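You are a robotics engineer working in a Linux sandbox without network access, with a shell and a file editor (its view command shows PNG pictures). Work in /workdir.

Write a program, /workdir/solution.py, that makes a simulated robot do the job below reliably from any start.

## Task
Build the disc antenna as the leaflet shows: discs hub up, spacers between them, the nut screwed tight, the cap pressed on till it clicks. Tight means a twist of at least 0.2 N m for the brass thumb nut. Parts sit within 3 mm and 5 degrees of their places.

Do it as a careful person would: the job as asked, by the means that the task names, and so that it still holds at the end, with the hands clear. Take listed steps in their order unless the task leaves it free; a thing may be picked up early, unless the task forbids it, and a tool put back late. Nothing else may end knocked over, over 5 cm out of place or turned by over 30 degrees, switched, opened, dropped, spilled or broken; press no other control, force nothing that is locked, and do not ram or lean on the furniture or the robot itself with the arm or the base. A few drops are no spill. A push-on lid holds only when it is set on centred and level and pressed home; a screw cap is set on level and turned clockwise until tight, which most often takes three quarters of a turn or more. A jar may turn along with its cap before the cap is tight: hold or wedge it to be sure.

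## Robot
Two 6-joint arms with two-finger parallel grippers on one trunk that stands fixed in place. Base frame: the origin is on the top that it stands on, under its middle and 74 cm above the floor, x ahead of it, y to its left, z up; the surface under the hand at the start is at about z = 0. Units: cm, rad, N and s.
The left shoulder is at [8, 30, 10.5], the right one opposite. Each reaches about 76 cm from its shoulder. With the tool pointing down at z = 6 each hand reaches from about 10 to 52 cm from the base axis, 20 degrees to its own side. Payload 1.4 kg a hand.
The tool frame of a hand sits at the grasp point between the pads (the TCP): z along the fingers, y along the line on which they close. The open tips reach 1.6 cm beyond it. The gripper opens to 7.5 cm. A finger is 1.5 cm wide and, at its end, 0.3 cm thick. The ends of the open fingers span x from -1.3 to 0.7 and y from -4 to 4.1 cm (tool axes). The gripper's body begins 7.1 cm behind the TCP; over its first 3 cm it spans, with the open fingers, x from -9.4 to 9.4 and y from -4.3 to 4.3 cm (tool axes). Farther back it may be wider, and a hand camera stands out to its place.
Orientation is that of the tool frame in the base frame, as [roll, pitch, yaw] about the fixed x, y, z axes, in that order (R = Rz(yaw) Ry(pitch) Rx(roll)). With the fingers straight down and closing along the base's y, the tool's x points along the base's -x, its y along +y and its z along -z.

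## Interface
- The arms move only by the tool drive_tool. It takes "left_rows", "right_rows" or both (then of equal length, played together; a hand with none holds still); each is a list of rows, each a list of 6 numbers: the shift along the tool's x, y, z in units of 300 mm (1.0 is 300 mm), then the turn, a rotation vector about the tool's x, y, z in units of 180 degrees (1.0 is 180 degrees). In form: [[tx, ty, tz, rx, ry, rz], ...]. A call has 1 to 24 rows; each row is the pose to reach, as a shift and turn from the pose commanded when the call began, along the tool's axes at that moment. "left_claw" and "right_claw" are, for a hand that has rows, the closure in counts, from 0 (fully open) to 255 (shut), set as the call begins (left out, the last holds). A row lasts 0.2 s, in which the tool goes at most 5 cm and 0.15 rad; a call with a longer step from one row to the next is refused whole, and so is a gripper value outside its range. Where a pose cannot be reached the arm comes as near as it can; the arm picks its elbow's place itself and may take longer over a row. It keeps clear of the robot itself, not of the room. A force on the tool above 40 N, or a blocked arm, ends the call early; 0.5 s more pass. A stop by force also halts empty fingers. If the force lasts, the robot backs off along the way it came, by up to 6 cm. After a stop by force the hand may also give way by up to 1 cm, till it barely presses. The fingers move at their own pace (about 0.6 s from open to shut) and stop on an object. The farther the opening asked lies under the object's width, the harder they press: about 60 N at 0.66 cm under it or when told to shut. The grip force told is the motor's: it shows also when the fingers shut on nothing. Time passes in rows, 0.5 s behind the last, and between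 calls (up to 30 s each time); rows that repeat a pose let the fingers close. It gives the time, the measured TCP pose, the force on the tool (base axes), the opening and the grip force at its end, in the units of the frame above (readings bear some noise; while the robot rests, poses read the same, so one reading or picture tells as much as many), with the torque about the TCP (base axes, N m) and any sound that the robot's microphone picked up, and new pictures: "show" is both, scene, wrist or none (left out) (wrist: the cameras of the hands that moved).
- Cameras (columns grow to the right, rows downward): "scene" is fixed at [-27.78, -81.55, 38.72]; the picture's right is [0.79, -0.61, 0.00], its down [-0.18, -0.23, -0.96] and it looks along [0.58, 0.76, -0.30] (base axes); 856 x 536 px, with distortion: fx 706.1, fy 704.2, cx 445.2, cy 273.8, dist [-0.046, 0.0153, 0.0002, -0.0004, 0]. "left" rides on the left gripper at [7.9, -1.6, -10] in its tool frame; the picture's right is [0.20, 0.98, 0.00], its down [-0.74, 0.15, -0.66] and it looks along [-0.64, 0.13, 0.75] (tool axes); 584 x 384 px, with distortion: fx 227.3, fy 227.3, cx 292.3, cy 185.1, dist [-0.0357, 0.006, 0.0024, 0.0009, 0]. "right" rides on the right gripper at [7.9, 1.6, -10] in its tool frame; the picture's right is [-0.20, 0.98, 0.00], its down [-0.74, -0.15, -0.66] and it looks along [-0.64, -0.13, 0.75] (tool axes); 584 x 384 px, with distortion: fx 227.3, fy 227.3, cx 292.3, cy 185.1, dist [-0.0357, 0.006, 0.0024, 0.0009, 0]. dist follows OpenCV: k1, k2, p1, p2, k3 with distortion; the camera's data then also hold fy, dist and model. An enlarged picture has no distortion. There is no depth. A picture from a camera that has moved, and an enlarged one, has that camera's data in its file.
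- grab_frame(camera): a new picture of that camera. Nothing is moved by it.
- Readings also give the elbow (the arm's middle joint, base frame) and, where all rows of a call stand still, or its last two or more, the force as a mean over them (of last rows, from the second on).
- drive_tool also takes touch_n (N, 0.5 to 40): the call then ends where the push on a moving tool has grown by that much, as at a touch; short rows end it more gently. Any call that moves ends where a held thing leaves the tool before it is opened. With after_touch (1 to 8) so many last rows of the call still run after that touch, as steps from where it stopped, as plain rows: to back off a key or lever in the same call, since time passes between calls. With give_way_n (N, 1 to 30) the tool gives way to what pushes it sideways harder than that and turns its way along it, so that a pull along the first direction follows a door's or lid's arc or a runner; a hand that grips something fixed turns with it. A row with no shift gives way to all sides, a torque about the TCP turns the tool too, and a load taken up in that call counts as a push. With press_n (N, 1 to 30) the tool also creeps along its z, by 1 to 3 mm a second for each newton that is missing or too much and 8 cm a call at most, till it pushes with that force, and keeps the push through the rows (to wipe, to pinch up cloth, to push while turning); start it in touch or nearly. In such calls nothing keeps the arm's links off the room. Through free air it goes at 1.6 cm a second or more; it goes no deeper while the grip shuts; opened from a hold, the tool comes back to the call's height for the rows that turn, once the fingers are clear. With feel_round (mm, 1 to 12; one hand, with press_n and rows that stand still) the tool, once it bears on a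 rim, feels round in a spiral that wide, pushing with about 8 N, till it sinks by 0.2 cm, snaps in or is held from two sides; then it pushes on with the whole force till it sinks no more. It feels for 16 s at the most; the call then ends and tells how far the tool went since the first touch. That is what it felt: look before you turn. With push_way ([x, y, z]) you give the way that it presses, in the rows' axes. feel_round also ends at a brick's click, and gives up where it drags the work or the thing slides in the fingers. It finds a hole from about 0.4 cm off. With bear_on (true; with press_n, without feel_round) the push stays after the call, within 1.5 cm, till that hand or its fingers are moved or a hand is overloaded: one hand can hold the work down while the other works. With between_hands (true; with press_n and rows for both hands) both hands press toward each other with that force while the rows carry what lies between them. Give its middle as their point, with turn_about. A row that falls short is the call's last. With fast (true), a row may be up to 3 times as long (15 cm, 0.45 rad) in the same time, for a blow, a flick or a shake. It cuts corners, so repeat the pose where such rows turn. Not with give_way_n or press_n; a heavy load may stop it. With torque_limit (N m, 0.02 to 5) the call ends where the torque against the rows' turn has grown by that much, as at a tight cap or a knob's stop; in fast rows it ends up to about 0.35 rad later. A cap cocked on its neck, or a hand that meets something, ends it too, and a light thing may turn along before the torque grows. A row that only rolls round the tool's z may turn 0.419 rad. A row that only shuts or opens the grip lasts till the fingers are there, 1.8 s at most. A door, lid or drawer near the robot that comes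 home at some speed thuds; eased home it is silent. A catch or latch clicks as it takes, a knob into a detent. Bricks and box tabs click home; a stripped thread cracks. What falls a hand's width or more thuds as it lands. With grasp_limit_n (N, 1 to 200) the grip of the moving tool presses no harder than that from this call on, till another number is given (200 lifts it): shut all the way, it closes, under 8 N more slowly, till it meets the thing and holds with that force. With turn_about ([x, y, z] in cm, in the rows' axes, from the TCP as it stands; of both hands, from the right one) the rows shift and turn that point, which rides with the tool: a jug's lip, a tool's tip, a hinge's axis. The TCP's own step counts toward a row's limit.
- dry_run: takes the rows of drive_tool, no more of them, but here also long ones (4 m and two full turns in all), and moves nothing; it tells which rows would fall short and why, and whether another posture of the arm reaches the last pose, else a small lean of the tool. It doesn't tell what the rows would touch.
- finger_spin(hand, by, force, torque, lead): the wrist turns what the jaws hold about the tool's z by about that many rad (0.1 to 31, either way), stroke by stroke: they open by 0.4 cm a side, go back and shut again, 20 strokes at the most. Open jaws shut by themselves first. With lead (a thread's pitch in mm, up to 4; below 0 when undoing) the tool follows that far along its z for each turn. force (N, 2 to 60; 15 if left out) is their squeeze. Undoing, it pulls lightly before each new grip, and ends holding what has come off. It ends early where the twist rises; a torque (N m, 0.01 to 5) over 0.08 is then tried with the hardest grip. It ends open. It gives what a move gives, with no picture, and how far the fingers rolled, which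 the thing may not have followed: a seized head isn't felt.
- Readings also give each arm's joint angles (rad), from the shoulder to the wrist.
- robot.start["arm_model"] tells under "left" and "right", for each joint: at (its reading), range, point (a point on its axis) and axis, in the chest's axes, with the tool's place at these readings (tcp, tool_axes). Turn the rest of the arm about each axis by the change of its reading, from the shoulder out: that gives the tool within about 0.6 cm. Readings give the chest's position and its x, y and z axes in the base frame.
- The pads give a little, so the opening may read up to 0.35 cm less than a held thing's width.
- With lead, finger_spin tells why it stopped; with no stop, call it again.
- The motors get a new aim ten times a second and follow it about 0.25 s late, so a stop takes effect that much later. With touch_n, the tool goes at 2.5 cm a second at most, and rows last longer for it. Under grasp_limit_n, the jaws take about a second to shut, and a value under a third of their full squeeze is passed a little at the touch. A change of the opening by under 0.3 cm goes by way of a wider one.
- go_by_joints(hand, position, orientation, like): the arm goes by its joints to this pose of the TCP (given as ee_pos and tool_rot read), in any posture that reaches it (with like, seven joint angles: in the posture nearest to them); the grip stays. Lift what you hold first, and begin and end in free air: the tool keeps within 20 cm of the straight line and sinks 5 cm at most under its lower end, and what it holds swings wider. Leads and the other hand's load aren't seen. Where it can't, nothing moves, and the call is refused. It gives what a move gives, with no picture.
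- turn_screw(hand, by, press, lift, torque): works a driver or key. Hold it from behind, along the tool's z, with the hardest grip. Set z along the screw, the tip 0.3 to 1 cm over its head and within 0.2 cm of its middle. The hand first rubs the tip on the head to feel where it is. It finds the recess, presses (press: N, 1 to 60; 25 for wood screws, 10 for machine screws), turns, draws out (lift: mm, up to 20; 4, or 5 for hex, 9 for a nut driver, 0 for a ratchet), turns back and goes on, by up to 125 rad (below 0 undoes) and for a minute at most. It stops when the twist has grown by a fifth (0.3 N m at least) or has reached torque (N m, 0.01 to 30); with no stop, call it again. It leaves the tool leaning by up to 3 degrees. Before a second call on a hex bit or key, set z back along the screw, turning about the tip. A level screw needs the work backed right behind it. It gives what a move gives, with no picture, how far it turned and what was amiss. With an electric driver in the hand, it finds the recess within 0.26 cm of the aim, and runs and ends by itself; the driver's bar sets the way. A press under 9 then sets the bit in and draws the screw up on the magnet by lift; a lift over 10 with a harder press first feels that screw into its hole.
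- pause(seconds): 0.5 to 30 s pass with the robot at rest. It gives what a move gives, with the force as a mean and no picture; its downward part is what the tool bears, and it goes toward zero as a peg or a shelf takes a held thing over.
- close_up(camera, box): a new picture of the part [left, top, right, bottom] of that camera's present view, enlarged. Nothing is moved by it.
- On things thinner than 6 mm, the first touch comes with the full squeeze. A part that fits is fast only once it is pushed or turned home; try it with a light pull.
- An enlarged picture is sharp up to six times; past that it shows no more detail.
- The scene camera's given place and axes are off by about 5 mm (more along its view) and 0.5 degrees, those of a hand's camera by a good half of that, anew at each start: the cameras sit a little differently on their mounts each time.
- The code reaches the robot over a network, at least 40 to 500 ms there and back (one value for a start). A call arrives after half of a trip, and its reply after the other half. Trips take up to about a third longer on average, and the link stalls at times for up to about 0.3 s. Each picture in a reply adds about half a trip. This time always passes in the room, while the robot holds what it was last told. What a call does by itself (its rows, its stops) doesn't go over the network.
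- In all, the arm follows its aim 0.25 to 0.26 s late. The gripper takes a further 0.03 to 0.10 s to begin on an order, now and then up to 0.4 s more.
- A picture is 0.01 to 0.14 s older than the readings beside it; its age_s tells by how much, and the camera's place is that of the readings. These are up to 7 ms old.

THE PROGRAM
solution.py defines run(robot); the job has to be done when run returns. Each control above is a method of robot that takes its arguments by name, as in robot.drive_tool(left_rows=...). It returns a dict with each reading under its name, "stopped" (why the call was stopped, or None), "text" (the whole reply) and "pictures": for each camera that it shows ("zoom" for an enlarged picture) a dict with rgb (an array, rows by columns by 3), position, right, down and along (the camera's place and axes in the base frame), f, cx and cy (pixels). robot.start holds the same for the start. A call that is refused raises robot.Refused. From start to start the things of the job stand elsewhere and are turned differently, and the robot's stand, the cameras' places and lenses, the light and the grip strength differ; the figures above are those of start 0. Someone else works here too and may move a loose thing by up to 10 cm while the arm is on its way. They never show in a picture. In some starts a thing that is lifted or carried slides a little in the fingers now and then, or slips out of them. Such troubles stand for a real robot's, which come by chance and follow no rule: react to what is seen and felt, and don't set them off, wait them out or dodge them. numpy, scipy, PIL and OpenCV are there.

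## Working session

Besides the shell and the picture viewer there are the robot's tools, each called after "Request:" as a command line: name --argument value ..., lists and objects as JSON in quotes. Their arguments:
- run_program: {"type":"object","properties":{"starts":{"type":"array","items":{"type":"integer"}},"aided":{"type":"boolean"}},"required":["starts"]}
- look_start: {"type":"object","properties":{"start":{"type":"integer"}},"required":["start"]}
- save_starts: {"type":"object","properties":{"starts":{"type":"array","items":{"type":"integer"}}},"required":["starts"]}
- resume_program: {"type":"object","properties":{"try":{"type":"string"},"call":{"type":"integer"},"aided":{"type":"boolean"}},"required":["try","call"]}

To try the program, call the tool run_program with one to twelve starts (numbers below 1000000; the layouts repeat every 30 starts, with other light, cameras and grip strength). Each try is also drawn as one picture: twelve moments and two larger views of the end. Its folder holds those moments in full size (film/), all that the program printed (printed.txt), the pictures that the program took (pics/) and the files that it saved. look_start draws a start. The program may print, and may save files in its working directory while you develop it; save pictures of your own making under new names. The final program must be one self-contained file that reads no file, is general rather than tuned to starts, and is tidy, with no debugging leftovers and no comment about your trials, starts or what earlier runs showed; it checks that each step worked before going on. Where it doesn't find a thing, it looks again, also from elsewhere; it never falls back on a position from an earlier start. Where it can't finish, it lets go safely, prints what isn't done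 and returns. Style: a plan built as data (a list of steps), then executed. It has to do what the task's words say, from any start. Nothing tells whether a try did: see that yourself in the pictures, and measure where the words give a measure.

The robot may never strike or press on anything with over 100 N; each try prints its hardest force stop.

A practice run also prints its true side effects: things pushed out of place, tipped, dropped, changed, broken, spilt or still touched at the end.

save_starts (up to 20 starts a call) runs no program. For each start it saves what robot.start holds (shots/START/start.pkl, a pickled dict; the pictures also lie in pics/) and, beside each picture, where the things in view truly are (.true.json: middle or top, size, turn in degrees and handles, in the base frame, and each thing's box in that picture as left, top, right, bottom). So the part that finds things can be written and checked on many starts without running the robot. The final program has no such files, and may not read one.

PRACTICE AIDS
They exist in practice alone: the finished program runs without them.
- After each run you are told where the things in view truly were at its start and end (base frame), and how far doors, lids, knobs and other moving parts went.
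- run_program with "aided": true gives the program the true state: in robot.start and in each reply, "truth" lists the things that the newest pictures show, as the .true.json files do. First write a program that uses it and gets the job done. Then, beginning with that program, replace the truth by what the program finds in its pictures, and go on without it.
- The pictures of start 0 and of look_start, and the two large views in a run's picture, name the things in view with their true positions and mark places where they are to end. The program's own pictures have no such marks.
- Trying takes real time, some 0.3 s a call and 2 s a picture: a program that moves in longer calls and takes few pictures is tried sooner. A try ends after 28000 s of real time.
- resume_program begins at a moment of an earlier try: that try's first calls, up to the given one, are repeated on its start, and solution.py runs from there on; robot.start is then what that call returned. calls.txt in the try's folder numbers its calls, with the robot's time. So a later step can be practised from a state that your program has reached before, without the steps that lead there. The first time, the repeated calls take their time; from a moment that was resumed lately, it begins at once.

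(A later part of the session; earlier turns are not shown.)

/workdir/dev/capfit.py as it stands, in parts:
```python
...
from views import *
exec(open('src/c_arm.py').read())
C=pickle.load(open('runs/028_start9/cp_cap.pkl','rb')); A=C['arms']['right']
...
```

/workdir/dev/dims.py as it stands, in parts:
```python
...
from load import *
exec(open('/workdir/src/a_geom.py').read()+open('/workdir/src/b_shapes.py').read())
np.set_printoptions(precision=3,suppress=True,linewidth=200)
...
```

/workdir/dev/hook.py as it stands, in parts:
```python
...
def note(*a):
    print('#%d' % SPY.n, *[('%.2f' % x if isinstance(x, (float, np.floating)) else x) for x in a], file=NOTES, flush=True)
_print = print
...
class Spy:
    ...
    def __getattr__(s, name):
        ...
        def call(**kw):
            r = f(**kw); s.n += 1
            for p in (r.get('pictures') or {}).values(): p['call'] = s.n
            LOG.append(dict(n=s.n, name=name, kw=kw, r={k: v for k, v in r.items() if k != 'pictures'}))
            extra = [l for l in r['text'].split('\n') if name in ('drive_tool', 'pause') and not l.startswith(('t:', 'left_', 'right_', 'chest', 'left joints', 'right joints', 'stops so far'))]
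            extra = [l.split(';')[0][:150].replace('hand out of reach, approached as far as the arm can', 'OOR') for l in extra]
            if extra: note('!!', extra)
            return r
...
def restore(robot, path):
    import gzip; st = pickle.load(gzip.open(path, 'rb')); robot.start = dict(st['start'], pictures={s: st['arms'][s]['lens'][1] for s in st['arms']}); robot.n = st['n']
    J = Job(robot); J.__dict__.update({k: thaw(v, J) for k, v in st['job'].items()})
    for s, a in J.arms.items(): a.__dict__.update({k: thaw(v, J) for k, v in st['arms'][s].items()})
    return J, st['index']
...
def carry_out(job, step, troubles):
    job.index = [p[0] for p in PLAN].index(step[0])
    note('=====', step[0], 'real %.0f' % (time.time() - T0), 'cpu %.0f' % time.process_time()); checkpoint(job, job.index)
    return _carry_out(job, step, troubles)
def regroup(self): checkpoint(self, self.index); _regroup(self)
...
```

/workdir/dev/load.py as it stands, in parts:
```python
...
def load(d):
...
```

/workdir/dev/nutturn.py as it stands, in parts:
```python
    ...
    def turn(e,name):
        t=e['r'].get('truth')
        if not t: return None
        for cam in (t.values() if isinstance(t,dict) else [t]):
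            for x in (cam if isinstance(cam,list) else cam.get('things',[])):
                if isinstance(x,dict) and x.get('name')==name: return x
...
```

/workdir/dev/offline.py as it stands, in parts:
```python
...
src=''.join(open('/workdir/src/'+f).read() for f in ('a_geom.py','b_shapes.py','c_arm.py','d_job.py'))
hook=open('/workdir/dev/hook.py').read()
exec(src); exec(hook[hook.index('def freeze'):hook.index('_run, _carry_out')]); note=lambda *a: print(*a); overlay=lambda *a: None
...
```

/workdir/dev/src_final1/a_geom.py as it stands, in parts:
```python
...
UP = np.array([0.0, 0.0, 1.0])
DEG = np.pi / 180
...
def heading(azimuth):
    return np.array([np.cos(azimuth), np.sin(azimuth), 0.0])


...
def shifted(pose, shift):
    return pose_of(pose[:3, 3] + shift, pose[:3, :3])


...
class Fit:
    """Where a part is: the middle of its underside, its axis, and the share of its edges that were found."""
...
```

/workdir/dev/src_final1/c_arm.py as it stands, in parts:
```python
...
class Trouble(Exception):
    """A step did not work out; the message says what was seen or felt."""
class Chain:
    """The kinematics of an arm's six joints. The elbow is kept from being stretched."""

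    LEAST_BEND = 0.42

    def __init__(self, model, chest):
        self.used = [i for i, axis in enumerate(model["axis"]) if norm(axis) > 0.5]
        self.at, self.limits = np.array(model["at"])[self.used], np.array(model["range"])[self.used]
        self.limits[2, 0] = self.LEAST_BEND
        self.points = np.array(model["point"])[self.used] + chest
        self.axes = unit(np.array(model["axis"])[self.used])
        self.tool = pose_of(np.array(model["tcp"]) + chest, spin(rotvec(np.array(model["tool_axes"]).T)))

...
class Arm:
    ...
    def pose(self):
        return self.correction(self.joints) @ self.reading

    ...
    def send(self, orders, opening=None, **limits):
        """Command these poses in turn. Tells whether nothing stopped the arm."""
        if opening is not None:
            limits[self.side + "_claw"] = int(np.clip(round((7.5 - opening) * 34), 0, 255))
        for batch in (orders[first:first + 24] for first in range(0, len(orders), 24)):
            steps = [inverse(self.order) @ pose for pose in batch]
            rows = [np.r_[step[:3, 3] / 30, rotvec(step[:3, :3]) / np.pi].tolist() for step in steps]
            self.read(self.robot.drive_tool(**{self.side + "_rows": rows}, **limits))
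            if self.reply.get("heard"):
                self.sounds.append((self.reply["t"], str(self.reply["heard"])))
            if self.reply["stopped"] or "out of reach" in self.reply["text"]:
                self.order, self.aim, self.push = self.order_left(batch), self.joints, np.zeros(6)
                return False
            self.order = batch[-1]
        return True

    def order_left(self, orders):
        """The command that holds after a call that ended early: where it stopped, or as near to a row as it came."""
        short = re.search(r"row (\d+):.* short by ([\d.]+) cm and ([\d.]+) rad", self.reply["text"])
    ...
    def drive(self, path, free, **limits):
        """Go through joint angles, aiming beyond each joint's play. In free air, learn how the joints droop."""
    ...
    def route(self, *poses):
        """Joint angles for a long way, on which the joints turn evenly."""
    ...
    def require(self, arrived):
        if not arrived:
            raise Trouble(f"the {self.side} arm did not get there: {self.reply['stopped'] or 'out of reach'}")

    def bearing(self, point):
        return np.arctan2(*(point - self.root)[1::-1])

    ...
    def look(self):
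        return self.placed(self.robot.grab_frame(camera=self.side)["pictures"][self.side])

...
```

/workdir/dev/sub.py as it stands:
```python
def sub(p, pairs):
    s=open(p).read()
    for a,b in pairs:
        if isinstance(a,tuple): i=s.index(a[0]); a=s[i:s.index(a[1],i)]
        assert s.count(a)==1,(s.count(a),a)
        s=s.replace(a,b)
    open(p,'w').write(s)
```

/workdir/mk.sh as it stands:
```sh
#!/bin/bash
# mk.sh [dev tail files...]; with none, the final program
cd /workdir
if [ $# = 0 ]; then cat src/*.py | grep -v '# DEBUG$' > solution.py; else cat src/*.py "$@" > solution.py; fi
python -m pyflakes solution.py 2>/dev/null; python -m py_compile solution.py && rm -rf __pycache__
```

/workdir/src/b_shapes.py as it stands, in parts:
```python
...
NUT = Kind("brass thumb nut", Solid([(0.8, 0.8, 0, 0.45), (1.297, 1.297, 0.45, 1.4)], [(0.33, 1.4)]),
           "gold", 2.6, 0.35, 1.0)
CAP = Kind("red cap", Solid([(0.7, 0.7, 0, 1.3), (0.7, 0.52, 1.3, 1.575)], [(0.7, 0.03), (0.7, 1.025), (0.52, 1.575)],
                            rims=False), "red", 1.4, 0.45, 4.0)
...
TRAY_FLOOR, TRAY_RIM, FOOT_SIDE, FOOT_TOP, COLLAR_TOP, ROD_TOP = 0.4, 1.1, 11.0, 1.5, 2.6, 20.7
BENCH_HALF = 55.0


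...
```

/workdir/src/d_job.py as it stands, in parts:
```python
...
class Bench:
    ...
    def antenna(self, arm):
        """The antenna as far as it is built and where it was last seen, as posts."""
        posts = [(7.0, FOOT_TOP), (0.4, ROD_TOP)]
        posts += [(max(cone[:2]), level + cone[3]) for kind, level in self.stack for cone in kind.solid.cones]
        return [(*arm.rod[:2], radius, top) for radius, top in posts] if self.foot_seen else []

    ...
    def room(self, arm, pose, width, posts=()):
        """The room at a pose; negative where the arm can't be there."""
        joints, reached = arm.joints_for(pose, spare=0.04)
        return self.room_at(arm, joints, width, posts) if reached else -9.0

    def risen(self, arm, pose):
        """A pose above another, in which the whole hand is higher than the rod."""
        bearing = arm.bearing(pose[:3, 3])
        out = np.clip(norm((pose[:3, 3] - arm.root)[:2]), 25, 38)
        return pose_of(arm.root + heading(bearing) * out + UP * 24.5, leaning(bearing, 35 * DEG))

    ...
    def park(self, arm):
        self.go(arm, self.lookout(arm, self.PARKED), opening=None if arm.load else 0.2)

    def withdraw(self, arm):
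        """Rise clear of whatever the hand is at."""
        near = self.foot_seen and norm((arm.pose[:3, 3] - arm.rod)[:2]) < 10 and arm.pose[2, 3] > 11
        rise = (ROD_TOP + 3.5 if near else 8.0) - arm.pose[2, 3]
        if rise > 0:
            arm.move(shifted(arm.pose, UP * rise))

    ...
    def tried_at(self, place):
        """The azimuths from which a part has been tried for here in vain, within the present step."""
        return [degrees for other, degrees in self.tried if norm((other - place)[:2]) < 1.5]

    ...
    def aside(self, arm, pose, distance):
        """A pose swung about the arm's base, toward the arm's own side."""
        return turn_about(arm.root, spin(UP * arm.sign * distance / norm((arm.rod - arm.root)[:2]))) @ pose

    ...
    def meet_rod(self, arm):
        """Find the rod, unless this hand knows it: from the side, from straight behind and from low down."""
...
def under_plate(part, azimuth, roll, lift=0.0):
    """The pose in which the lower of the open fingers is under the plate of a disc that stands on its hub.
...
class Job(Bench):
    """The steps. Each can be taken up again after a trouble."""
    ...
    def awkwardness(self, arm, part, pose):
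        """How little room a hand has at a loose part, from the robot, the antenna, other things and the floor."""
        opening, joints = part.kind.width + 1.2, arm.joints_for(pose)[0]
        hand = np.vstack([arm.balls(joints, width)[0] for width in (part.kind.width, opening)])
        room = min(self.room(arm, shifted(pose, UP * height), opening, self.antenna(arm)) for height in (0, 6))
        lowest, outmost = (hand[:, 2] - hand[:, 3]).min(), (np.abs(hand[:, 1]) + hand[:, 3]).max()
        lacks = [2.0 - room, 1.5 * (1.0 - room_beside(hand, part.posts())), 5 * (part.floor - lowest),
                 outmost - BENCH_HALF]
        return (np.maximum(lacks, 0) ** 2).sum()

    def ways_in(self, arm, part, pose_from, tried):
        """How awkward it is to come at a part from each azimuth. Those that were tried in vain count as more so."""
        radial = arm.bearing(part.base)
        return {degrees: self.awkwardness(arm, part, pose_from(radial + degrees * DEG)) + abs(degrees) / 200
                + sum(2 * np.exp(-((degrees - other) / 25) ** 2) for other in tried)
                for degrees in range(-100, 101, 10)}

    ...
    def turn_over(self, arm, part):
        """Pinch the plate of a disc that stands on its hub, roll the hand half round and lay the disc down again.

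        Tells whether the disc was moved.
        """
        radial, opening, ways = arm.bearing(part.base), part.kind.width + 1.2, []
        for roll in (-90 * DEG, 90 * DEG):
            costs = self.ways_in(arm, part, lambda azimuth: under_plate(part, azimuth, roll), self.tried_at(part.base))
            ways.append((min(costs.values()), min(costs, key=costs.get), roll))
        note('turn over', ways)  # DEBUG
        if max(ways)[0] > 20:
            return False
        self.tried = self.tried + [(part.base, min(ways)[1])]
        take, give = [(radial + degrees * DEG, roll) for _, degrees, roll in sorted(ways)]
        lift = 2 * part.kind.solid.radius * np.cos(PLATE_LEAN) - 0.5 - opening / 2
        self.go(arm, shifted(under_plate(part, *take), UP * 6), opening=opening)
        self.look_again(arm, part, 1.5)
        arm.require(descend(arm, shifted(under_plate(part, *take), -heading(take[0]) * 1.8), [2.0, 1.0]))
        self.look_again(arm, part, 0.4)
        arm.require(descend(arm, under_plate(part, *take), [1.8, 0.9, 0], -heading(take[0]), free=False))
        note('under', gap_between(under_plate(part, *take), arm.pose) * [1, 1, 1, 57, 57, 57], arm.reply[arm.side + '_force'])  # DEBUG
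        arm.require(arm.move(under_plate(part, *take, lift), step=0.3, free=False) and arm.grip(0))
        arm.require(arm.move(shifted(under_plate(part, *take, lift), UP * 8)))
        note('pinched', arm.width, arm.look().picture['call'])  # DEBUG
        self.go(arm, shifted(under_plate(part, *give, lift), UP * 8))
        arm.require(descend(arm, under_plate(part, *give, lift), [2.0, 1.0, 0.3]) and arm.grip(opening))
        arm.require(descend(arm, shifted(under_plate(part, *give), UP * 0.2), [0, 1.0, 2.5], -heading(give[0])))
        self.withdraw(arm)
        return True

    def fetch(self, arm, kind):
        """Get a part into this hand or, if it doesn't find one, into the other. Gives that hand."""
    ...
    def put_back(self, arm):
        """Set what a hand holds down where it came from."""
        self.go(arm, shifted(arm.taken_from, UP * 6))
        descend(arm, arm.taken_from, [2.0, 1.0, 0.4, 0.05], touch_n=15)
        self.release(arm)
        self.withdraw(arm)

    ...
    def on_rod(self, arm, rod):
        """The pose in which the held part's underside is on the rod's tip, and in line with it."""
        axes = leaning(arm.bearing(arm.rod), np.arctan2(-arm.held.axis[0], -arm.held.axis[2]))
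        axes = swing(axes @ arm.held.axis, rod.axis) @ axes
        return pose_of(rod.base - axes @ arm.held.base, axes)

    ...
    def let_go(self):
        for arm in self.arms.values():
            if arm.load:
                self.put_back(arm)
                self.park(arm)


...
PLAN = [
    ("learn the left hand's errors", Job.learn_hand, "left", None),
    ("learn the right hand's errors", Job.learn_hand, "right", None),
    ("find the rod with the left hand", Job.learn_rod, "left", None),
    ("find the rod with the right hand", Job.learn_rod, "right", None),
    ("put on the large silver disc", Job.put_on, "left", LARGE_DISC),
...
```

View /tmp/m.jpg

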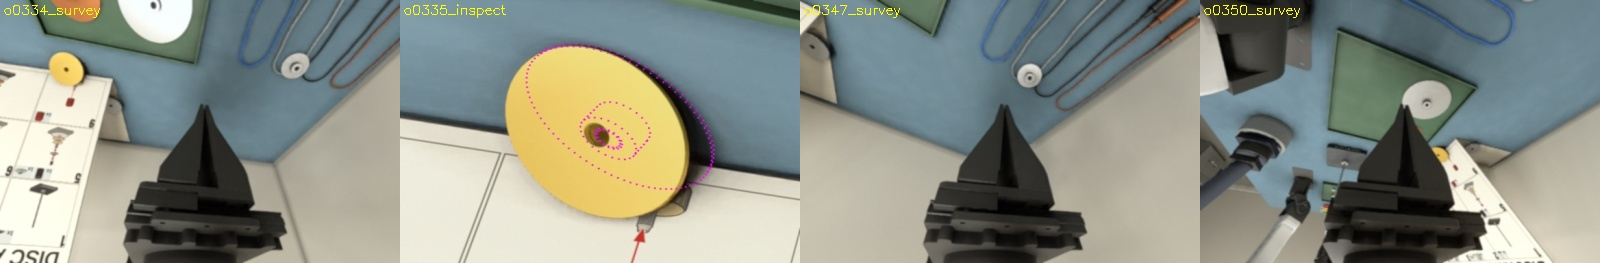

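```bash
cd /workdir && cat > /tmp/e2.py <<'E'
import sys; sys.path[:0]=['dev']
from sub import sub
sub('src/b_shapes.py',[("BENCH_HALF = 55.0\n","BENCH_HALF, LEAFLET_FRONT = 55.0, 47.0\n")])
sub('src/c_arm.py',[
('''The elbow is kept from being stretched."""

    LEAST_BEND = 0.42
''','''The shoulder is kept from folding back, the elbow from stretching."""

    LEAST_ANGLES = (-1.05, 0.42)
'''),
("self.limits[2, 0] = self.LEAST_BEND","self.limits[1:3, 0] = self.LEAST_ANGLES"),
('''"""Command these poses in turn. Tells whether nothing stopped the arm."""''','''"""Command these poses in turn. Tells whether nothing stopped the arm and it leant on nothing."""'''),
('''            self.order = batch[-1]
        return True
''','''            self.order = batch[-1]
            if "leant on" in self.reply["text"]:
                return False
        return True
'''),
('''            raise Trouble(f"the {self.side} arm did not get there: {self.reply['stopped'] or 'out of reach'}")
''','''            told = re.findall(r"out of reach|\\w+ leant on .*", self.reply["text"]) + [self.reply["stopped"]]
            raise Trouble(f"the {self.side} arm did not get there: " + "; ".join(filter(None, told)))
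'''),
])
sub('src/d_job.py',[
('''from the robot, the antenna, other things and the floor."""''','''from the robot, the antenna, other things and the bench."""'''),
('''                 outmost - BENCH_HALF]''','''                 outmost - BENCH_HALF, hand[-1, 0] + hand[-1, 3] - LEAFLET_FRONT]'''),
(('''        radial, opening, ways = arm.bearing(part.base), part.kind.width + 1.2, []''','''        self.tried = self.tried + [(part.base, min(ways)[1])]'''),
'''        def is_free(azimuth, roll):
            return all(self.room(arm, shifted(under_plate(part, azimuth, roll), UP * rise - heading(azimuth) * back),
                                 opening, self.antenna(arm)) > 1 for rise, back in ((0, 0), (0, 2.5), (8, 0)))

        radial, opening, ways = arm.bearing(part.base), part.kind.width + 1.2, []
        for roll in (-90 * DEG, 90 * DEG):
            costs = self.ways_in(arm, part, lambda azimuth: under_plate(part, azimuth, roll), self.tried_at(part.base))
            ways.append(min((cost + 20 * (not is_free(radial + degrees * DEG, roll)), degrees, roll)
                            for degrees, cost in costs.items()))
        note('turn over', np.array(ways).ravel())  # DEBUG
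        if max(ways)[0] >= 20:
            return False
'''),
("        note('pinched', arm.width, arm.look().picture['call'])  # DEBUG\n",
'''        note('pinched', arm.width)  # DEBUG
        if not 0.03 < arm.width < 0.4:
            raise Trouble(f"the fingers do not hold the {part.kind.name} by its plate: they stand {arm.width} cm apart")
'''),
])
sub('dev/hook.py',[("'stops so far'))","'stops so far', 'hardest press'))")])
E
python /tmp/e2.py; python - <<'E'
import pickle,glob,numpy as np
# what the width reads when the fingers are shut on nothing
w=[e['r'][s+'_width'] for d in glob.glob('/workdir/runs/0[345]*_*') if glob.glob(d+'/log.pkl') for e in pickle.load(open(d+'/log.pkl','rb')) if e['name']=='drive_tool' for s in ('left','right') if e['kw'].get(s+'_claw')==255 and e['r'][s+'_width']<0.6]
print(np.unique(w,return_counts=True))
E
cat > dev/drops2.py <<'E'
import random
random.seed()
_line_up = Job.line_up
def line_up(self, arm):
    if getattr(self, 'dropped', None) != self.index:
        self.dropped = self.index
        self.meet_rod(arm)
        goal = self.aside(arm, shifted(self.on_rod(arm, Fit(arm.rod, UP)), UP * 1.6), 6.7)
        path = arm.route(self.risen(arm, arm.pose), goal)
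        k = random.randint(3, len(path) - 2)
        arm.drive(path[:k], True)
        note('DROP', arm.load.name, k, len(path), arm.pose[:3, 3], 'rod', arm.rod)
        arm.drive(path[k:k + 5], True, opening=arm.load.width + 0.6)
        arm.load = arm.held = None
        raise Trouble('dropped')
    return _line_up(self, arm)
Job.line_up = line_up
def print(*a, **k):
    if 'file' not in k: _print('#%d' % SPY.n, *a, file=NOTES, flush=True)
    else: _print(*a, **k)
def main(robot):
    job, troubles = Job(robot), (Trouble, robot.Refused, ValueError, cv2.error)
    for step in PLAN:
        if step[1] is Job.tighten: continue
        if step[3] in (NUT, CAP): step = (step[0], lambda j, a, k: (j.line_up(h := j.fetch(a, k)), j.withdraw(h), j.put_back(h), j.park(h)), step[2], step[3])
        if not carry_out(job, step, troubles):
            note('FAILED', step[0]); _print('FAILED', SPY.n, step[0])
            try: job.regroup(); job.let_go()
            except troubles as t: note('letgo', t)
E
cat > dev/tail.py <<'E'
def print(*a, **k):
    if 'file' not in k: _print('#%d' % SPY.n, *a, file=NOTES, flush=True); _print(*a)
    else: _print(*a, **k)
CASES = {'181': 573, '182': 241, '184': 853, '187': 568, '190': 738}
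def main(robot):
    t = robot.start['t']
    for s, n in CASES.items():
        if abs(pickle.load(open(f'/workdir/runs/046_start{s}/log.pkl', 'rb'))[n - 1]['r']['t'] - t) < 3: break
    J, index = restore(robot, f'/workdir/runs/046_start{s}/cp{n:04d}.gz')
    text, _, side, kind = PLAN[index]; J.upset.add(kind); J.regroup()
    print(s, text, carry_out(J, (text, lambda j, a, k: (j.put_back(h := j.fetch(a, k)), j.park(h)), side, kind), (Trouble, robot.Refused)))
E
./mk.sh dev/hook.py dev/tail.py; ls runs/046_start181/cp0573.gz runs/046_start187/cp0568.gz runs/046_start184/cp0853.gz runs/046_start190/cp0738.gz runs/046_start182/cp0241.gz
```

```text
(array([0.  , 0.01, 0.07, 0.09, 0.1 , 0.11, 0.12, 0.15, 0.17]), array([1, 1, 1, 2, 2, 3, 2, 2, 1]))
runs/046_start181/cp0573.gz
runs/046_start182/cp0241.gz
runs/046_start184/cp0853.gz
runs/046_start187/cp0568.gz
runs/046_start190/cp0738.gz
```

Request:
resume_program --try "046_start181" --call 573 --aided true

```text
start 181: the program crashed; ended at 889 s after 0 calls; force stops 0; side effects: none; picture: runs/051_start181/film.png
truly, at the start (base frame, cm): antenna foot middle [26.7, 1.8, 10.4], turned -61.0 degrees; large silver disc middle [36.0, 32.4, 1.0], turned -88.0 degrees; short white spacer middle [22.8, -22.5, 1.0], turned -90.0 degrees; copper disc middle [37.5, 21.9, 1.0], turned -88.0 degrees; short white spacer middle [22.8, -29.5, 1.0], turned -90.0 degrees; gold disc middle [24.2, 33.2, 1.0], turned -88.0 degrees; long black spacer middle [22.8, -36.5, 1.4], turned -90.0 degrees; small silver disc middle [23.7, 20.9, 1.0], turned -88.0 degrees; long black spacer middle [28.0, -21.9, 1.4], turned 50.0 degrees; small silver disc middle [28.5, 26.1, 1.0], turned -88.0 degrees; long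 black spacer middle [29.4, -29.5, 1.4], turned -90.0 degrees; small silver disc middle [36.2, -23.6, 1.0], turned 93.0 degrees; brass thumb nut middle [37.4, -30.7, 1.1], turned -90.0 degrees; red tip cap middle [37.4, -36.9, 1.2], turned -90.0 degrees; spacer tray middle [30.6, -29.5, 0.6], turned -90.0 degrees; disc tray middle [30.6, 27.4, 0.6], turned -88.0 degrees
truly, at the end (base frame, cm): antenna foot middle [26.7, 1.8, 10.4], turned -61.0 degrees; large silver disc middle [26.7, 1.7, 3.2], turned -145.0 degrees; copper disc middle [26.7, 1.8, 5.5], turned -123.0 degrees; gold disc middle [26.7, 1.8, 7.8], turned 180.0 degrees; long black spacer middle [35.4, -9.2, 1.0], turned -2.0 degrees; small silver disc middle [26.7, 1.7, 11.0], turned -75.0 degrees; small silver disc middle [32.7, 9.1, 0.6], turned -125.0 degrees; long black spacer middle [39.9, -43.7, 0.7], turned -13.0 degrees; small silver disc middle [36.2, -23.6, 1.0], turned 93.0 degrees; brass thumb nut middle [37.4, -30.7, 1.1], turned -90.0 degrees; red tip cap middle [37.4, -36.9, 1.2], turned -90.0 degrees; red test lead middle [33.1, -52.0, 0.3]; yellow test lead middle [33.1, -58.0, 0.3]; spacer tray middle [30.6, -29.6, 0.6], turned -90.0 degrees; red test plug middle [20.9, -50.0, 0.6], turned 90.0 degrees; blue test lead middle [33.0, 47.5, 0.3]
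Traceback (most recent call last):
  File "solution.py", line 1917, in run
    if 'main' in globals(): return main(SPY)
                                   ~~~~^^^^^
  File "solution.py", line 1944, in main
    if abs(pickle.load(open(f'/workdir/runs/046_start{s}/log.pkl', 'rb'))[n - 1]['r']['t'] - t) < 3: break
           ~~~~~~~~~~~~~~~~~~~~~~~~~~~~~~~~~~~~~~~~~~~~~~~~~~~~~~~~~~~~~~~~~~~~~~~~~~^^^^^
KeyError: 't'
```

Request:
resume_program --try "046_start182" --call 241 --aided true

```text
start 182: the program crashed; ended at 348 s after 0 calls; force stops 0; side effects: none; picture: runs/052_start182/film.png
truly, at the start (base frame, cm): antenna foot middle [21.3, -12.8, 10.4], turned 173.0 degrees; large silver disc middle [30.8, 23.8, 1.0], turned -85.0 degrees; short white spacer middle [17.8, -32.5, 1.0], turned -90.0 degrees; copper disc middle [32.8, 13.4, 1.0], turned -85.0 degrees; gold disc middle [19.0, 24.0, 1.0], turned -85.0 degrees; small silver disc middle [19.1, 11.8, 1.0], turned -85.0 degrees; long black spacer middle [24.4, -32.5, 1.4], turned -90.0 degrees; small silver disc middle [23.6, 17.2, 1.0], turned -85.0 degrees; long black spacer middle [24.4, -39.5, 1.4], turned -90.0 degrees; small silver disc middle [34.2, -34.4, 1.0], turned -157.0 degrees; brass thumb nut middle [33.7, -40.1, 1.1], turned 156.0 degrees; red tip cap middle [32.4, -46.9, 1.2], turned -90.0 degrees; blue test lead middle [28.0, 37.5, 0.3]; spacer tray middle [25.6, -39.5, 0.6], turned -90.0 degrees; disc tray middle [25.7, 18.6, 0.6], turned -85.0 degrees; grey test lead middle [28.0, 43.5, 0.3]
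truly, at the end (base frame, cm): antenna foot middle [21.3, -12.8, 10.4], turned 173.0 degrees; large silver disc middle [21.3, -12.8, 3.2], turned -138.0 degrees; short white spacer middle [21.4, -12.8, 4.4], turned -106.0 degrees; copper disc middle [28.0, -7.9, 2.0], turned -108.0 degrees; short white spacer middle [32.6, -16.1, 0.7], turned -76.0 degrees; long black spacer middle [17.8, -46.5, 1.4], turned -90.0 degrees; small silver disc middle [19.1, 11.8, 1.0], turned -85.0 degrees; long black spacer middle [24.4, -32.5, 1.4], turned -90.0 degrees; small silver disc middle [23.6, 17.2, 1.0], turned -85.0 degrees; long black spacer middle [24.4, -39.5, 1.4], turned -90.0 degrees; small silver disc middle [34.2, -34.4, 1.0], turned -157.0 degrees; brass thumb nut middle [33.7, -40.1, 1.1], turned 156.0 degrees; red tip cap middle [32.4, -46.9, 1.2], turned -90.0 degrees; spacer tray middle [25.6, -39.5, 0.6], turned -90.0 degrees; blue test plug middle [15.9, 39.5, 0.6], turned 90.0 degrees; blue test plug middle [15.9, 35.5, 0.6], turned 90.0 degrees
Traceback (most recent call last):
  File "solution.py", line 1917, in run
    if 'main' in globals(): return main(SPY)
                                   ~~~~^^^^^
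  File "solution.py", line 1944, in main
    if abs(pickle.load(open(f'/workdir/runs/046_start{s}/log.pkl', 'rb'))[n - 1]['r']['t'] - t) < 3: break
           ~~~~~~~~~~~~~~~~~~~~~~~~~~~~~~~~~~~~~~~~~~~~~~~~~~~~~~~~~~~~~~~~~~~~~~~~~~^^^^^
KeyError: 't'
```

Request:
resume_program --try "046_start184" --call 853 --aided true

```text
start 184: the program crashed; ended at 1109 s after 0 calls; force stops 0; side effects: none; picture: runs/053_start184/film.png
truly, at the start (base frame, cm): antenna foot middle [39.3, -4.5, 10.4], turned -7.0 degrees; large silver disc middle [36.1, 32.3, 1.0], turned -90.0 degrees; short white spacer middle [22.7, -24.2, 1.0], turned -47.0 degrees; copper disc middle [37.2, 21.7, 1.0], turned -90.0 degrees; short white spacer middle [22.5, -28.3, 1.0], turned -170.0 degrees; gold disc middle [24.4, 33.5, 1.0], turned -90.0 degrees; long black spacer middle [24.0, -36.9, 1.4], turned -83.0 degrees; small silver disc middle [23.4, 21.3, 1.0], turned -90.0 degrees; long black spacer middle [28.8, -22.2, 1.4], turned -83.0 degrees; small silver disc middle [28.4, 26.3, 1.0], turned -90.0 degrees; long black spacer middle [29.7, -29.1, 1.4], turned -83.0 degrees; small silver disc middle [38.6, -23.2, 1.0], turned 111.0 degrees; brass thumb nut middle [37.8, -29.3, 1.1], turned -83.0 degrees; red tip cap middle [40.4, -34.9, 1.2], turned -62.0 degrees; spacer tray middle [30.9, -29.0, 0.6], turned -83.0 degrees; disc tray middle [30.6, 27.5, 0.6], turned -90.0 degrees
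truly, at the end (base frame, cm): antenna foot middle [39.3, -4.5, 10.4], turned -7.0 degrees; large silver disc middle [39.3, -4.6, 3.2], turned -139.0 degrees; copper disc middle [39.3, -4.5, 5.5], turned -119.0 degrees; gold disc middle [39.3, -4.5, 7.8], turned -171.0 degrees; long black spacer middle [39.3, -4.4, 9.4], turned -19.0 degrees; small silver disc middle [39.3, -4.5, 14.1], turned 36.0 degrees; long black spacer middle [39.2, -4.5, 12.6], turned -5.0 degrees; small silver disc middle [39.2, -4.5, 11.0], turned -118.0 degrees; long black spacer middle [39.3, -4.5, 15.7], turned -70.0 degrees; small silver disc middle [39.3, -4.5, 17.3], turned 139.0 degrees; brass thumb nut middle [39.2, -29.2, 1.1], turned -82.0 degrees; red tip cap middle [43.8, -22.9, 0.8], turned -43.0 degrees; blue test plug middle [20.9, 45.5, 0.6], turned 90.0 degrees; blue test plug middle [20.9, 49.5, 0.6], turned 90.0 degrees; grey test plug middle [20.9, 51.5, 0.6], turned 90.0 degrees; disc tray middle [30.6, 27.5, 0.6], turned -90.0 degrees
Traceback (most recent call last):
  File "solution.py", line 1917, in run
    if 'main' in globals(): return main(SPY)
                                   ~~~~^^^^^
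  File "solution.py", line 1944, in main
    if abs(pickle.load(open(f'/workdir/runs/046_start{s}/log.pkl', 'rb'))[n - 1]['r']['t'] - t) < 3: break
           ~~~~~~~~~~~~~~~~~~~~~~~~~~~~~~~~~~~~~~~~~~~~~~~~~~~~~~~~~~~~~~~~~~~~~~~~~~^^^^^
KeyError: 't'
```

Request:
resume_program --try "046_start187" --call 568 --aided true

```text
start 187: the program crashed; ended at 940 s after 0 calls; force stops 0; side effects: none; picture: runs/054_start187/film.png
truly, at the start (base frame, cm): antenna foot middle [18.1, 13.3, 10.4], turned -69.0 degrees; large silver disc middle [36.2, 44.7, 1.0], turned -87.0 degrees; short white spacer middle [22.8, -12.5, 1.0], turned -90.0 degrees; copper disc middle [37.8, 34.2, 1.0], turned -87.0 degrees; short white spacer middle [22.2, -18.2, 1.0], turned 134.0 degrees; gold disc middle [24.4, 45.4, 1.0], turned -87.0 degrees; long black spacer middle [22.7, -27.9, 1.4], turned -115.0 degrees; small silver disc middle [22.9, 31.6, 1.0], turned 121.0 degrees; long black spacer middle [29.4, -12.5, 1.4], turned -90.0 degrees; small silver disc middle [28.8, 38.3, 1.0], turned -87.0 degrees; long black spacer middle [28.5, -17.9, 1.4], turned -44.0 degrees; small silver disc middle [37.4, -13.5, 1.0], turned -90.0 degrees; brass thumb nut middle [37.4, -20.7, 1.1], turned -90.0 degrees; red tip cap middle [37.4, -26.9, 1.2], turned -90.0 degrees; disc tray middle [30.9, 39.7, 0.6], turned -87.0 degrees; spacer tray middle [30.6, -19.5, 0.6], turned -90.0 degrees
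truly, at the end (base frame, cm): antenna foot middle [18.1, 13.3, 10.4], turned -69.0 degrees; large silver disc middle [18.1, 13.2, 3.2], turned -162.0 degrees; copper disc middle [18.1, 13.3, 5.5], turned -146.0 degrees; gold disc middle [18.1, 13.3, 7.8], turned -175.0 degrees; small silver disc middle [18.2, 13.3, 11.0], turned 34.0 degrees; long black spacer middle [37.1, -11.2, 1.2], turned -165.0 degrees; small silver disc middle [25.9, 23.1, 0.6], turned -131.0 degrees; long black spacer middle [18.1, 13.3, 9.4], turned -43.0 degrees; small silver disc middle [37.5, -13.5, 1.0], turned -90.0 degrees; brass thumb nut middle [37.4, -20.7, 1.1], turned -90.0 degrees; red tip cap middle [37.4, -26.9, 1.2], turned -90.0 degrees; spacer tray middle [30.6, -19.5, 0.6], turned -90.0 degrees; disc tray middle [30.9, 39.7, 0.6], turned -87.0 degrees; antenna leaflet middle [57.9, 1.3, 13.3], turned -86.0 degrees; blue test plug middle [20.9, 55.5, 0.6], turned 90.0 degrees; blue test plug middle [20.9, 59.5, 0.6], turned 90.0 degrees
Traceback (most recent call last):
  File "solution.py", line 1917, in run
    if 'main' in globals(): return main(SPY)
                                   ~~~~^^^^^
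  File "solution.py", line 1944, in main
    if abs(pickle.load(open(f'/workdir/runs/046_start{s}/log.pkl', 'rb'))[n - 1]['r']['t'] - t) < 3: break
           ~~~~~~~~~~~~~~~~~~~~~~~~~~~~~~~~~~~~~~~~~~~~~~~~~~~~~~~~~~~~~~~~~~~~~~~~~~^^^^^
KeyError: 't'
```

Request:
resume_program --try "046_start190" --call 738 --aided true

```text
start 190: the program crashed; ended at 1164 s after 0 calls; force stops 0; side effects: none; picture: runs/055_start190/film.png
truly, at the start (base frame, cm): antenna foot middle [19.7, 2.4, 10.4], turned -67.0 degrees; large silver disc middle [41.5, 36.6, 1.0], turned -89.0 degrees; short white spacer middle [26.4, -16.1, 1.0], turned -112.0 degrees; copper disc middle [42.8, 26.0, 1.0], turned -89.0 degrees; short white spacer middle [27.8, -24.5, 1.0], turned -90.0 degrees; gold disc middle [29.7, 39.2, 1.0], turned -117.0 degrees; long black spacer middle [27.8, -31.5, 1.4], turned -90.0 degrees; small silver disc middle [29.0, 25.4, 1.0], turned -89.0 degrees; long black spacer middle [34.4, -17.5, 1.4], turned -90.0 degrees; small silver disc middle [33.9, 30.5, 1.0], turned -89.0 degrees; long black spacer middle [34.9, -26.0, 1.4], turned 54.0 degrees; small silver disc middle [42.4, -18.5, 1.0], turned -90.0 degrees; brass thumb nut middle [42.4, -25.7, 1.1], turned -90.0 degrees; red tip cap middle [42.4, -31.9, 1.2], turned -90.0 degrees; disc tray middle [36.1, 31.7, 0.6], turned -89.0 degrees; spacer tray middle [35.6, -24.5, 0.6], turned -90.0 degrees
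truly, at the end (base frame, cm): antenna foot middle [19.7, 2.4, 10.4], turned -67.0 degrees; large silver disc middle [19.7, 2.4, 3.2], turned -161.0 degrees; short white spacer middle [20.8, -5.4, 0.7], turned 99.0 degrees; copper disc middle [19.6, 2.4, 5.5], turned -141.0 degrees; gold disc middle [19.7, 2.4, 6.7], turned 163.0 degrees; long black spacer middle [17.5, -36.7, 0.7], turned -51.0 degrees; small silver disc middle [19.7, 2.4, 9.9], turned -129.0 degrees; small silver disc middle [19.7, 2.4, 13.1], turned -147.0 degrees; small silver disc middle [42.4, -18.5, 1.0], turned -90.0 degrees; brass thumb nut middle [42.4, -25.7, 1.1], turned -90.0 degrees; red tip cap middle [42.4, -31.9, 1.2], turned -90.0 degrees; red test plug middle [25.9, -45.0, 0.6], turned 90.0 degrees; red test plug middle [25.9, -49.0, 0.6], turned 90.0 degrees; yellow test plug middle [25.9, -51.0, 0.6], turned 90.0 degrees; yellow test plug middle [25.9, -55.0, 0.6], turned 90.0 degrees; blue test plug middle [25.9, 50.5, 0.6], turned 90.0 degrees
Traceback (most recent call last):
  File "solution.py", line 1917, in run
    if 'main' in globals(): return main(SPY)
                                   ~~~~^^^^^
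  File "solution.py", line 1944, in main
    if abs(pickle.load(open(f'/workdir/runs/046_start{s}/log.pkl', 'rb'))[n - 1]['r']['t'] - t) < 3: break
           ~~~~~~~~~~~~~~~~~~~~~~~~~~~~~~~~~~~~~~~~~~~~~~~~~~~~~~~~~~~~~~~~~~~~~~~~~~^^^^^
KeyError: 't'
```

```bash
cd /workdir && python - <<'E'
import sys; sys.path[:0]=['dev']
from sub import sub
sub('dev/tail.py',[(("CASES = ","    J, index = restore"),'''CASES = {889: ('181', 573), 348: ('182', 241), 1109: ('184', 853), 940: ('187', 568), 1164: ('190', 738)}
def main(robot):
    s, n = CASES[min(CASES, key=lambda t: abs(t - robot.start['t']))]
''')])
E
./mk.sh dev/hook.py dev/tail.py
```

```text
(no output)
```

Request:
resume_program --try "046_start181" --call 573 --aided true

```text
start 181: the program ran to its end; ended at 1255 s after 194 calls; force stops 0; side effects: none; picture: runs/056_start181/film.png
truly, at the start (base frame, cm): antenna foot middle [26.7, 1.8, 10.4], turned -61.0 degrees; large silver disc middle [36.0, 32.4, 1.0], turned -88.0 degrees; short white spacer middle [22.8, -22.5, 1.0], turned -90.0 degrees; copper disc middle [37.5, 21.9, 1.0], turned -88.0 degrees; short white spacer middle [22.8, -29.5, 1.0], turned -90.0 degrees; gold disc middle [24.2, 33.2, 1.0], turned -88.0 degrees; long black spacer middle [22.8, -36.5, 1.4], turned -90.0 degrees; small silver disc middle [23.7, 20.9, 1.0], turned -88.0 degrees; long black spacer middle [28.0, -21.9, 1.4], turned 50.0 degrees; small silver disc middle [28.5, 26.1, 1.0], turned -88.0 degrees; long black spacer middle [29.4, -29.5, 1.4], turned -90.0 degrees; small silver disc middle [36.2, -23.6, 1.0], turned 93.0 degrees; brass thumb nut middle [37.4, -30.7, 1.1], turned -90.0 degrees; red tip cap middle [37.4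, -36.9, 1.2], turned -90.0 degrees; spacer tray middle [30.6, -29.5, 0.6], turned -90.0 degrees; disc tray middle [30.6, 27.4, 0.6], turned -88.0 degrees
truly, at the end (base frame, cm): antenna foot middle [26.7, 1.8, 10.4], turned -61.0 degrees; large silver disc middle [26.7, 1.7, 3.2], turned -145.0 degrees; copper disc middle [26.7, 1.8, 5.5], turned -123.0 degrees; gold disc middle [26.7, 1.8, 7.8], turned 180.0 degrees; long black spacer middle [35.4, -9.3, 1.0], turned 0.0 degrees; small silver disc middle [26.7, 1.7, 11.0], turned -75.0 degrees; small silver disc middle [32.7, 9.1, 0.6], turned -125.0 degrees; long black spacer middle [40.4, -42.7, 0.7], turned -10.0 degrees; small silver disc middle [36.2, -23.6, 1.0], turned 93.0 degrees; brass thumb nut middle [37.4, -30.7, 1.1], turned -90.0 degrees; red tip cap middle [37.4, -36.9, 1.2], turned -90.0 degrees; red test plug middle [20.9, -50.0, 0.6], turned 90.0 degrees; spacer tray middle [30.6, -29.6, 0.6], turned -90.0 degrees; blue test lead middle [33.0, 47.5, 0.3]; disc tray middle [30.7, 27.4, 0.6], turned -88.0 degrees; red test plug middle [20.9, -54.0, 0.6], turned 90.0 degrees
put on the second black spacer: no black spacer is in sight and in reach
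put on the second black spacer: no black spacer is in sight and in reach
181 put on the second black spacer True
```

```bash
cd /workdir && ls && wc -l src/*.py solution.py && cat mk.sh && cat runs/056_start181/notes.txt | tail -60
```

```text
dev
mk.sh
pics
runs
shots
solution.py
src
start0
   363 src/a_geom.py
   308 src/b_shapes.py
   304 src/c_arm.py
   875 src/d_job.py
  1945 solution.py
  3795 total
#!/bin/bash
# mk.sh [dev tail files...]; with none, the final program
cd /workdir
if [ $# = 0 ]; then cat src/*.py | grep -v '# DEBUG$' > solution.py; else cat src/*.py "$@" > solution.py; fi
python -m pyflakes solution.py 2>/dev/null; python -m py_compile solution.py && rm -rf __pycache__
#589 inspect black spacer score 0.83 [ 0.02 -0.01 -0.11] [ 55.87 -12.59] False
#592 down [ 0.01 -0.06 -0.    0.2   0.1  -0.14]
#593 gripped 1.29 53.20
#607 sighting 1.11 [ 39.49 -43.62   0.  ]
#608 askew 0.88 [0.44 0.71 0.58] [-0.17 -0.99 -0.  ] upright 0.27
#608 inspect black spacer score 0.88 [0.44 0.71 0.58] [56.49 -9.56] False
#608 stand up 7.15 0 5.00 False
#610 askew 0.84 [0.06 1.16 0.69] [-0.18 -0.98  0.  ] upright 0.39
#610 inspect black spacer score 0.84 [0.06 1.16 0.69] [ 56.39 -10.14] False
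#610 stand up 6.94 0 5.00 False
#612 inspect black spacer score 0.83 [0.06 0.25 0.09] [56.46 -9.77] False
#615 inspect black spacer score 0.83 [ 0.01 -0.07 -0.02] [56.48 -9.52] False
#618 down [-0.01  0.09 -0.02  0.09  0.1   0.11]
#619 gripped 1.29 54.10
#633 sighting 1.08 [ 39.62 -42.99   0.  ]
#634 askew 0.89 [0.4  0.46 0.58] [-0.17 -0.99 -0.01] upright 0.28
#634 inspect black spacer score 0.89 [0.4  0.46 0.58] [56.49 -9.55] False
#656 put on the second black spacer: no black spacer is in sight and in reach
#662 sighting 1.07 [ 39.62 -43.24   0.  ]
#663 askew 0.89 [0.33 0.56 0.62] [-0.18 -0.98 -0.  ] upright 0.32
#663 inspect black spacer score 0.89 [0.33 0.56 0.62] [ 56.41 -10.05] False
#663 stand up 7.28 0 5.00 False
#665 askew 0.80 [0.15 1.34 0.83] [-0.18 -0.98 -0.  ] upright 0.39
#665 inspect black spacer score 0.80 [0.15 1.34 0.83] [ 56.32 -10.53] False
#665 stand up 7.22 0 5.00 False
#667 inspect black spacer score 0.80 [0.04 0.09 0.08] [ 56.33 -10.44] False
#670 inspect black spacer score 0.84 [-0.06 -0.07 -0.19] [56.46 -9.65] False
#673 down [-0.03 -0.06  0.02  0.06 -0.01 -0.15]
#674 gripped 1.30 53.70
#688 sighting 1.10 [ 39.62 -43.37   0.  ]
#689 askew 0.89 [0.46 0.73 0.55] [-0.17 -0.99 -0.01] upright 0.29
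#689 inspect black spacer score 0.89 [0.46 0.73 0.55] [56.49 -9.54] False
#689 stand up 7.58 0 5.00 False
#691 askew 0.80 [0.14 1.42 0.84] [-0.18 -0.98 -0.  ] upright 0.41
#691 inspect black spacer score 0.80 [0.14 1.42 0.84] [ 56.4  -10.11] False
#691 stand up 7.50 0 5.00 False
#693 inspect black spacer score 0.84 [-0.03  0.09 -0.06] [56.54 -9.26] False
#696 inspect black spacer score 0.84 [ 0.01  0.01 -0.03] [56.54 -9.14] False
#699 down [ 0.12  0.03  0.05 -0.07 -0.1   0.15]
#700 gripped 1.28 54.10
#716 sighting 1.07 [ 39.67 -42.93   0.  ]
#717 askew 0.69 [ 0.13 -1.07  0.42] [ 0.19  0.98 -0.04] upright 0.28
#717 inspect black spacer score 0.69 [ 0.13 -1.07  0.42] [-56.2   10.96] False
#726 sighting 2.46 [40.47 64.28  0.  ]
#727 askew 0.57 [-2.22 -0.81 -0.05] [0.12 0.45 0.89] upright 0.44
#727 inspect black spacer score 0.44 [-1.18  0.06 -0.73] [-6.64  8.47] True
#740 put on the second black spacer: no black spacer is in sight and in reach
#746 sighting 1.10 [35.46 -8.59  0.  ]
#747 askew 0.84 [-0.42 -0.77  0.1 ] [-0.   -0.02  1.  ] upright 0.84
#747 inspect black spacer score 0.84 [-0.42 -0.78  0.1 ] [ 0.86 -0.26] True
#747       learn [-0.1  -0.86  0.26] chi 0.9
#747 azimuth 0 0.00 lean 32.00 []
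#749 inspect black spacer score 0.88 [ 0.28 -0.1  -0.13] [-0.49  1.1 ] True
#749       learn [ 0.13  0.49 -1.1 ] chi 1.8
#752 inspect black spacer score 0.85 [-0.01 -0.1  -0.01] [-0.51  0.69] True
#752       learn [ 0.01  0.51 -0.69] chi 0.6
#755 down [-0.01  0.05 -0.03  0.17 -0.19  0.02]
#756 gripped 1.30 54.50
#759 held score 0.94 [0.93 0.01 2.08] [ 0.04  0.05 -0.19] [-1.    0.58  0.63] 1.30
#767 181 put on the second black spacer True
```

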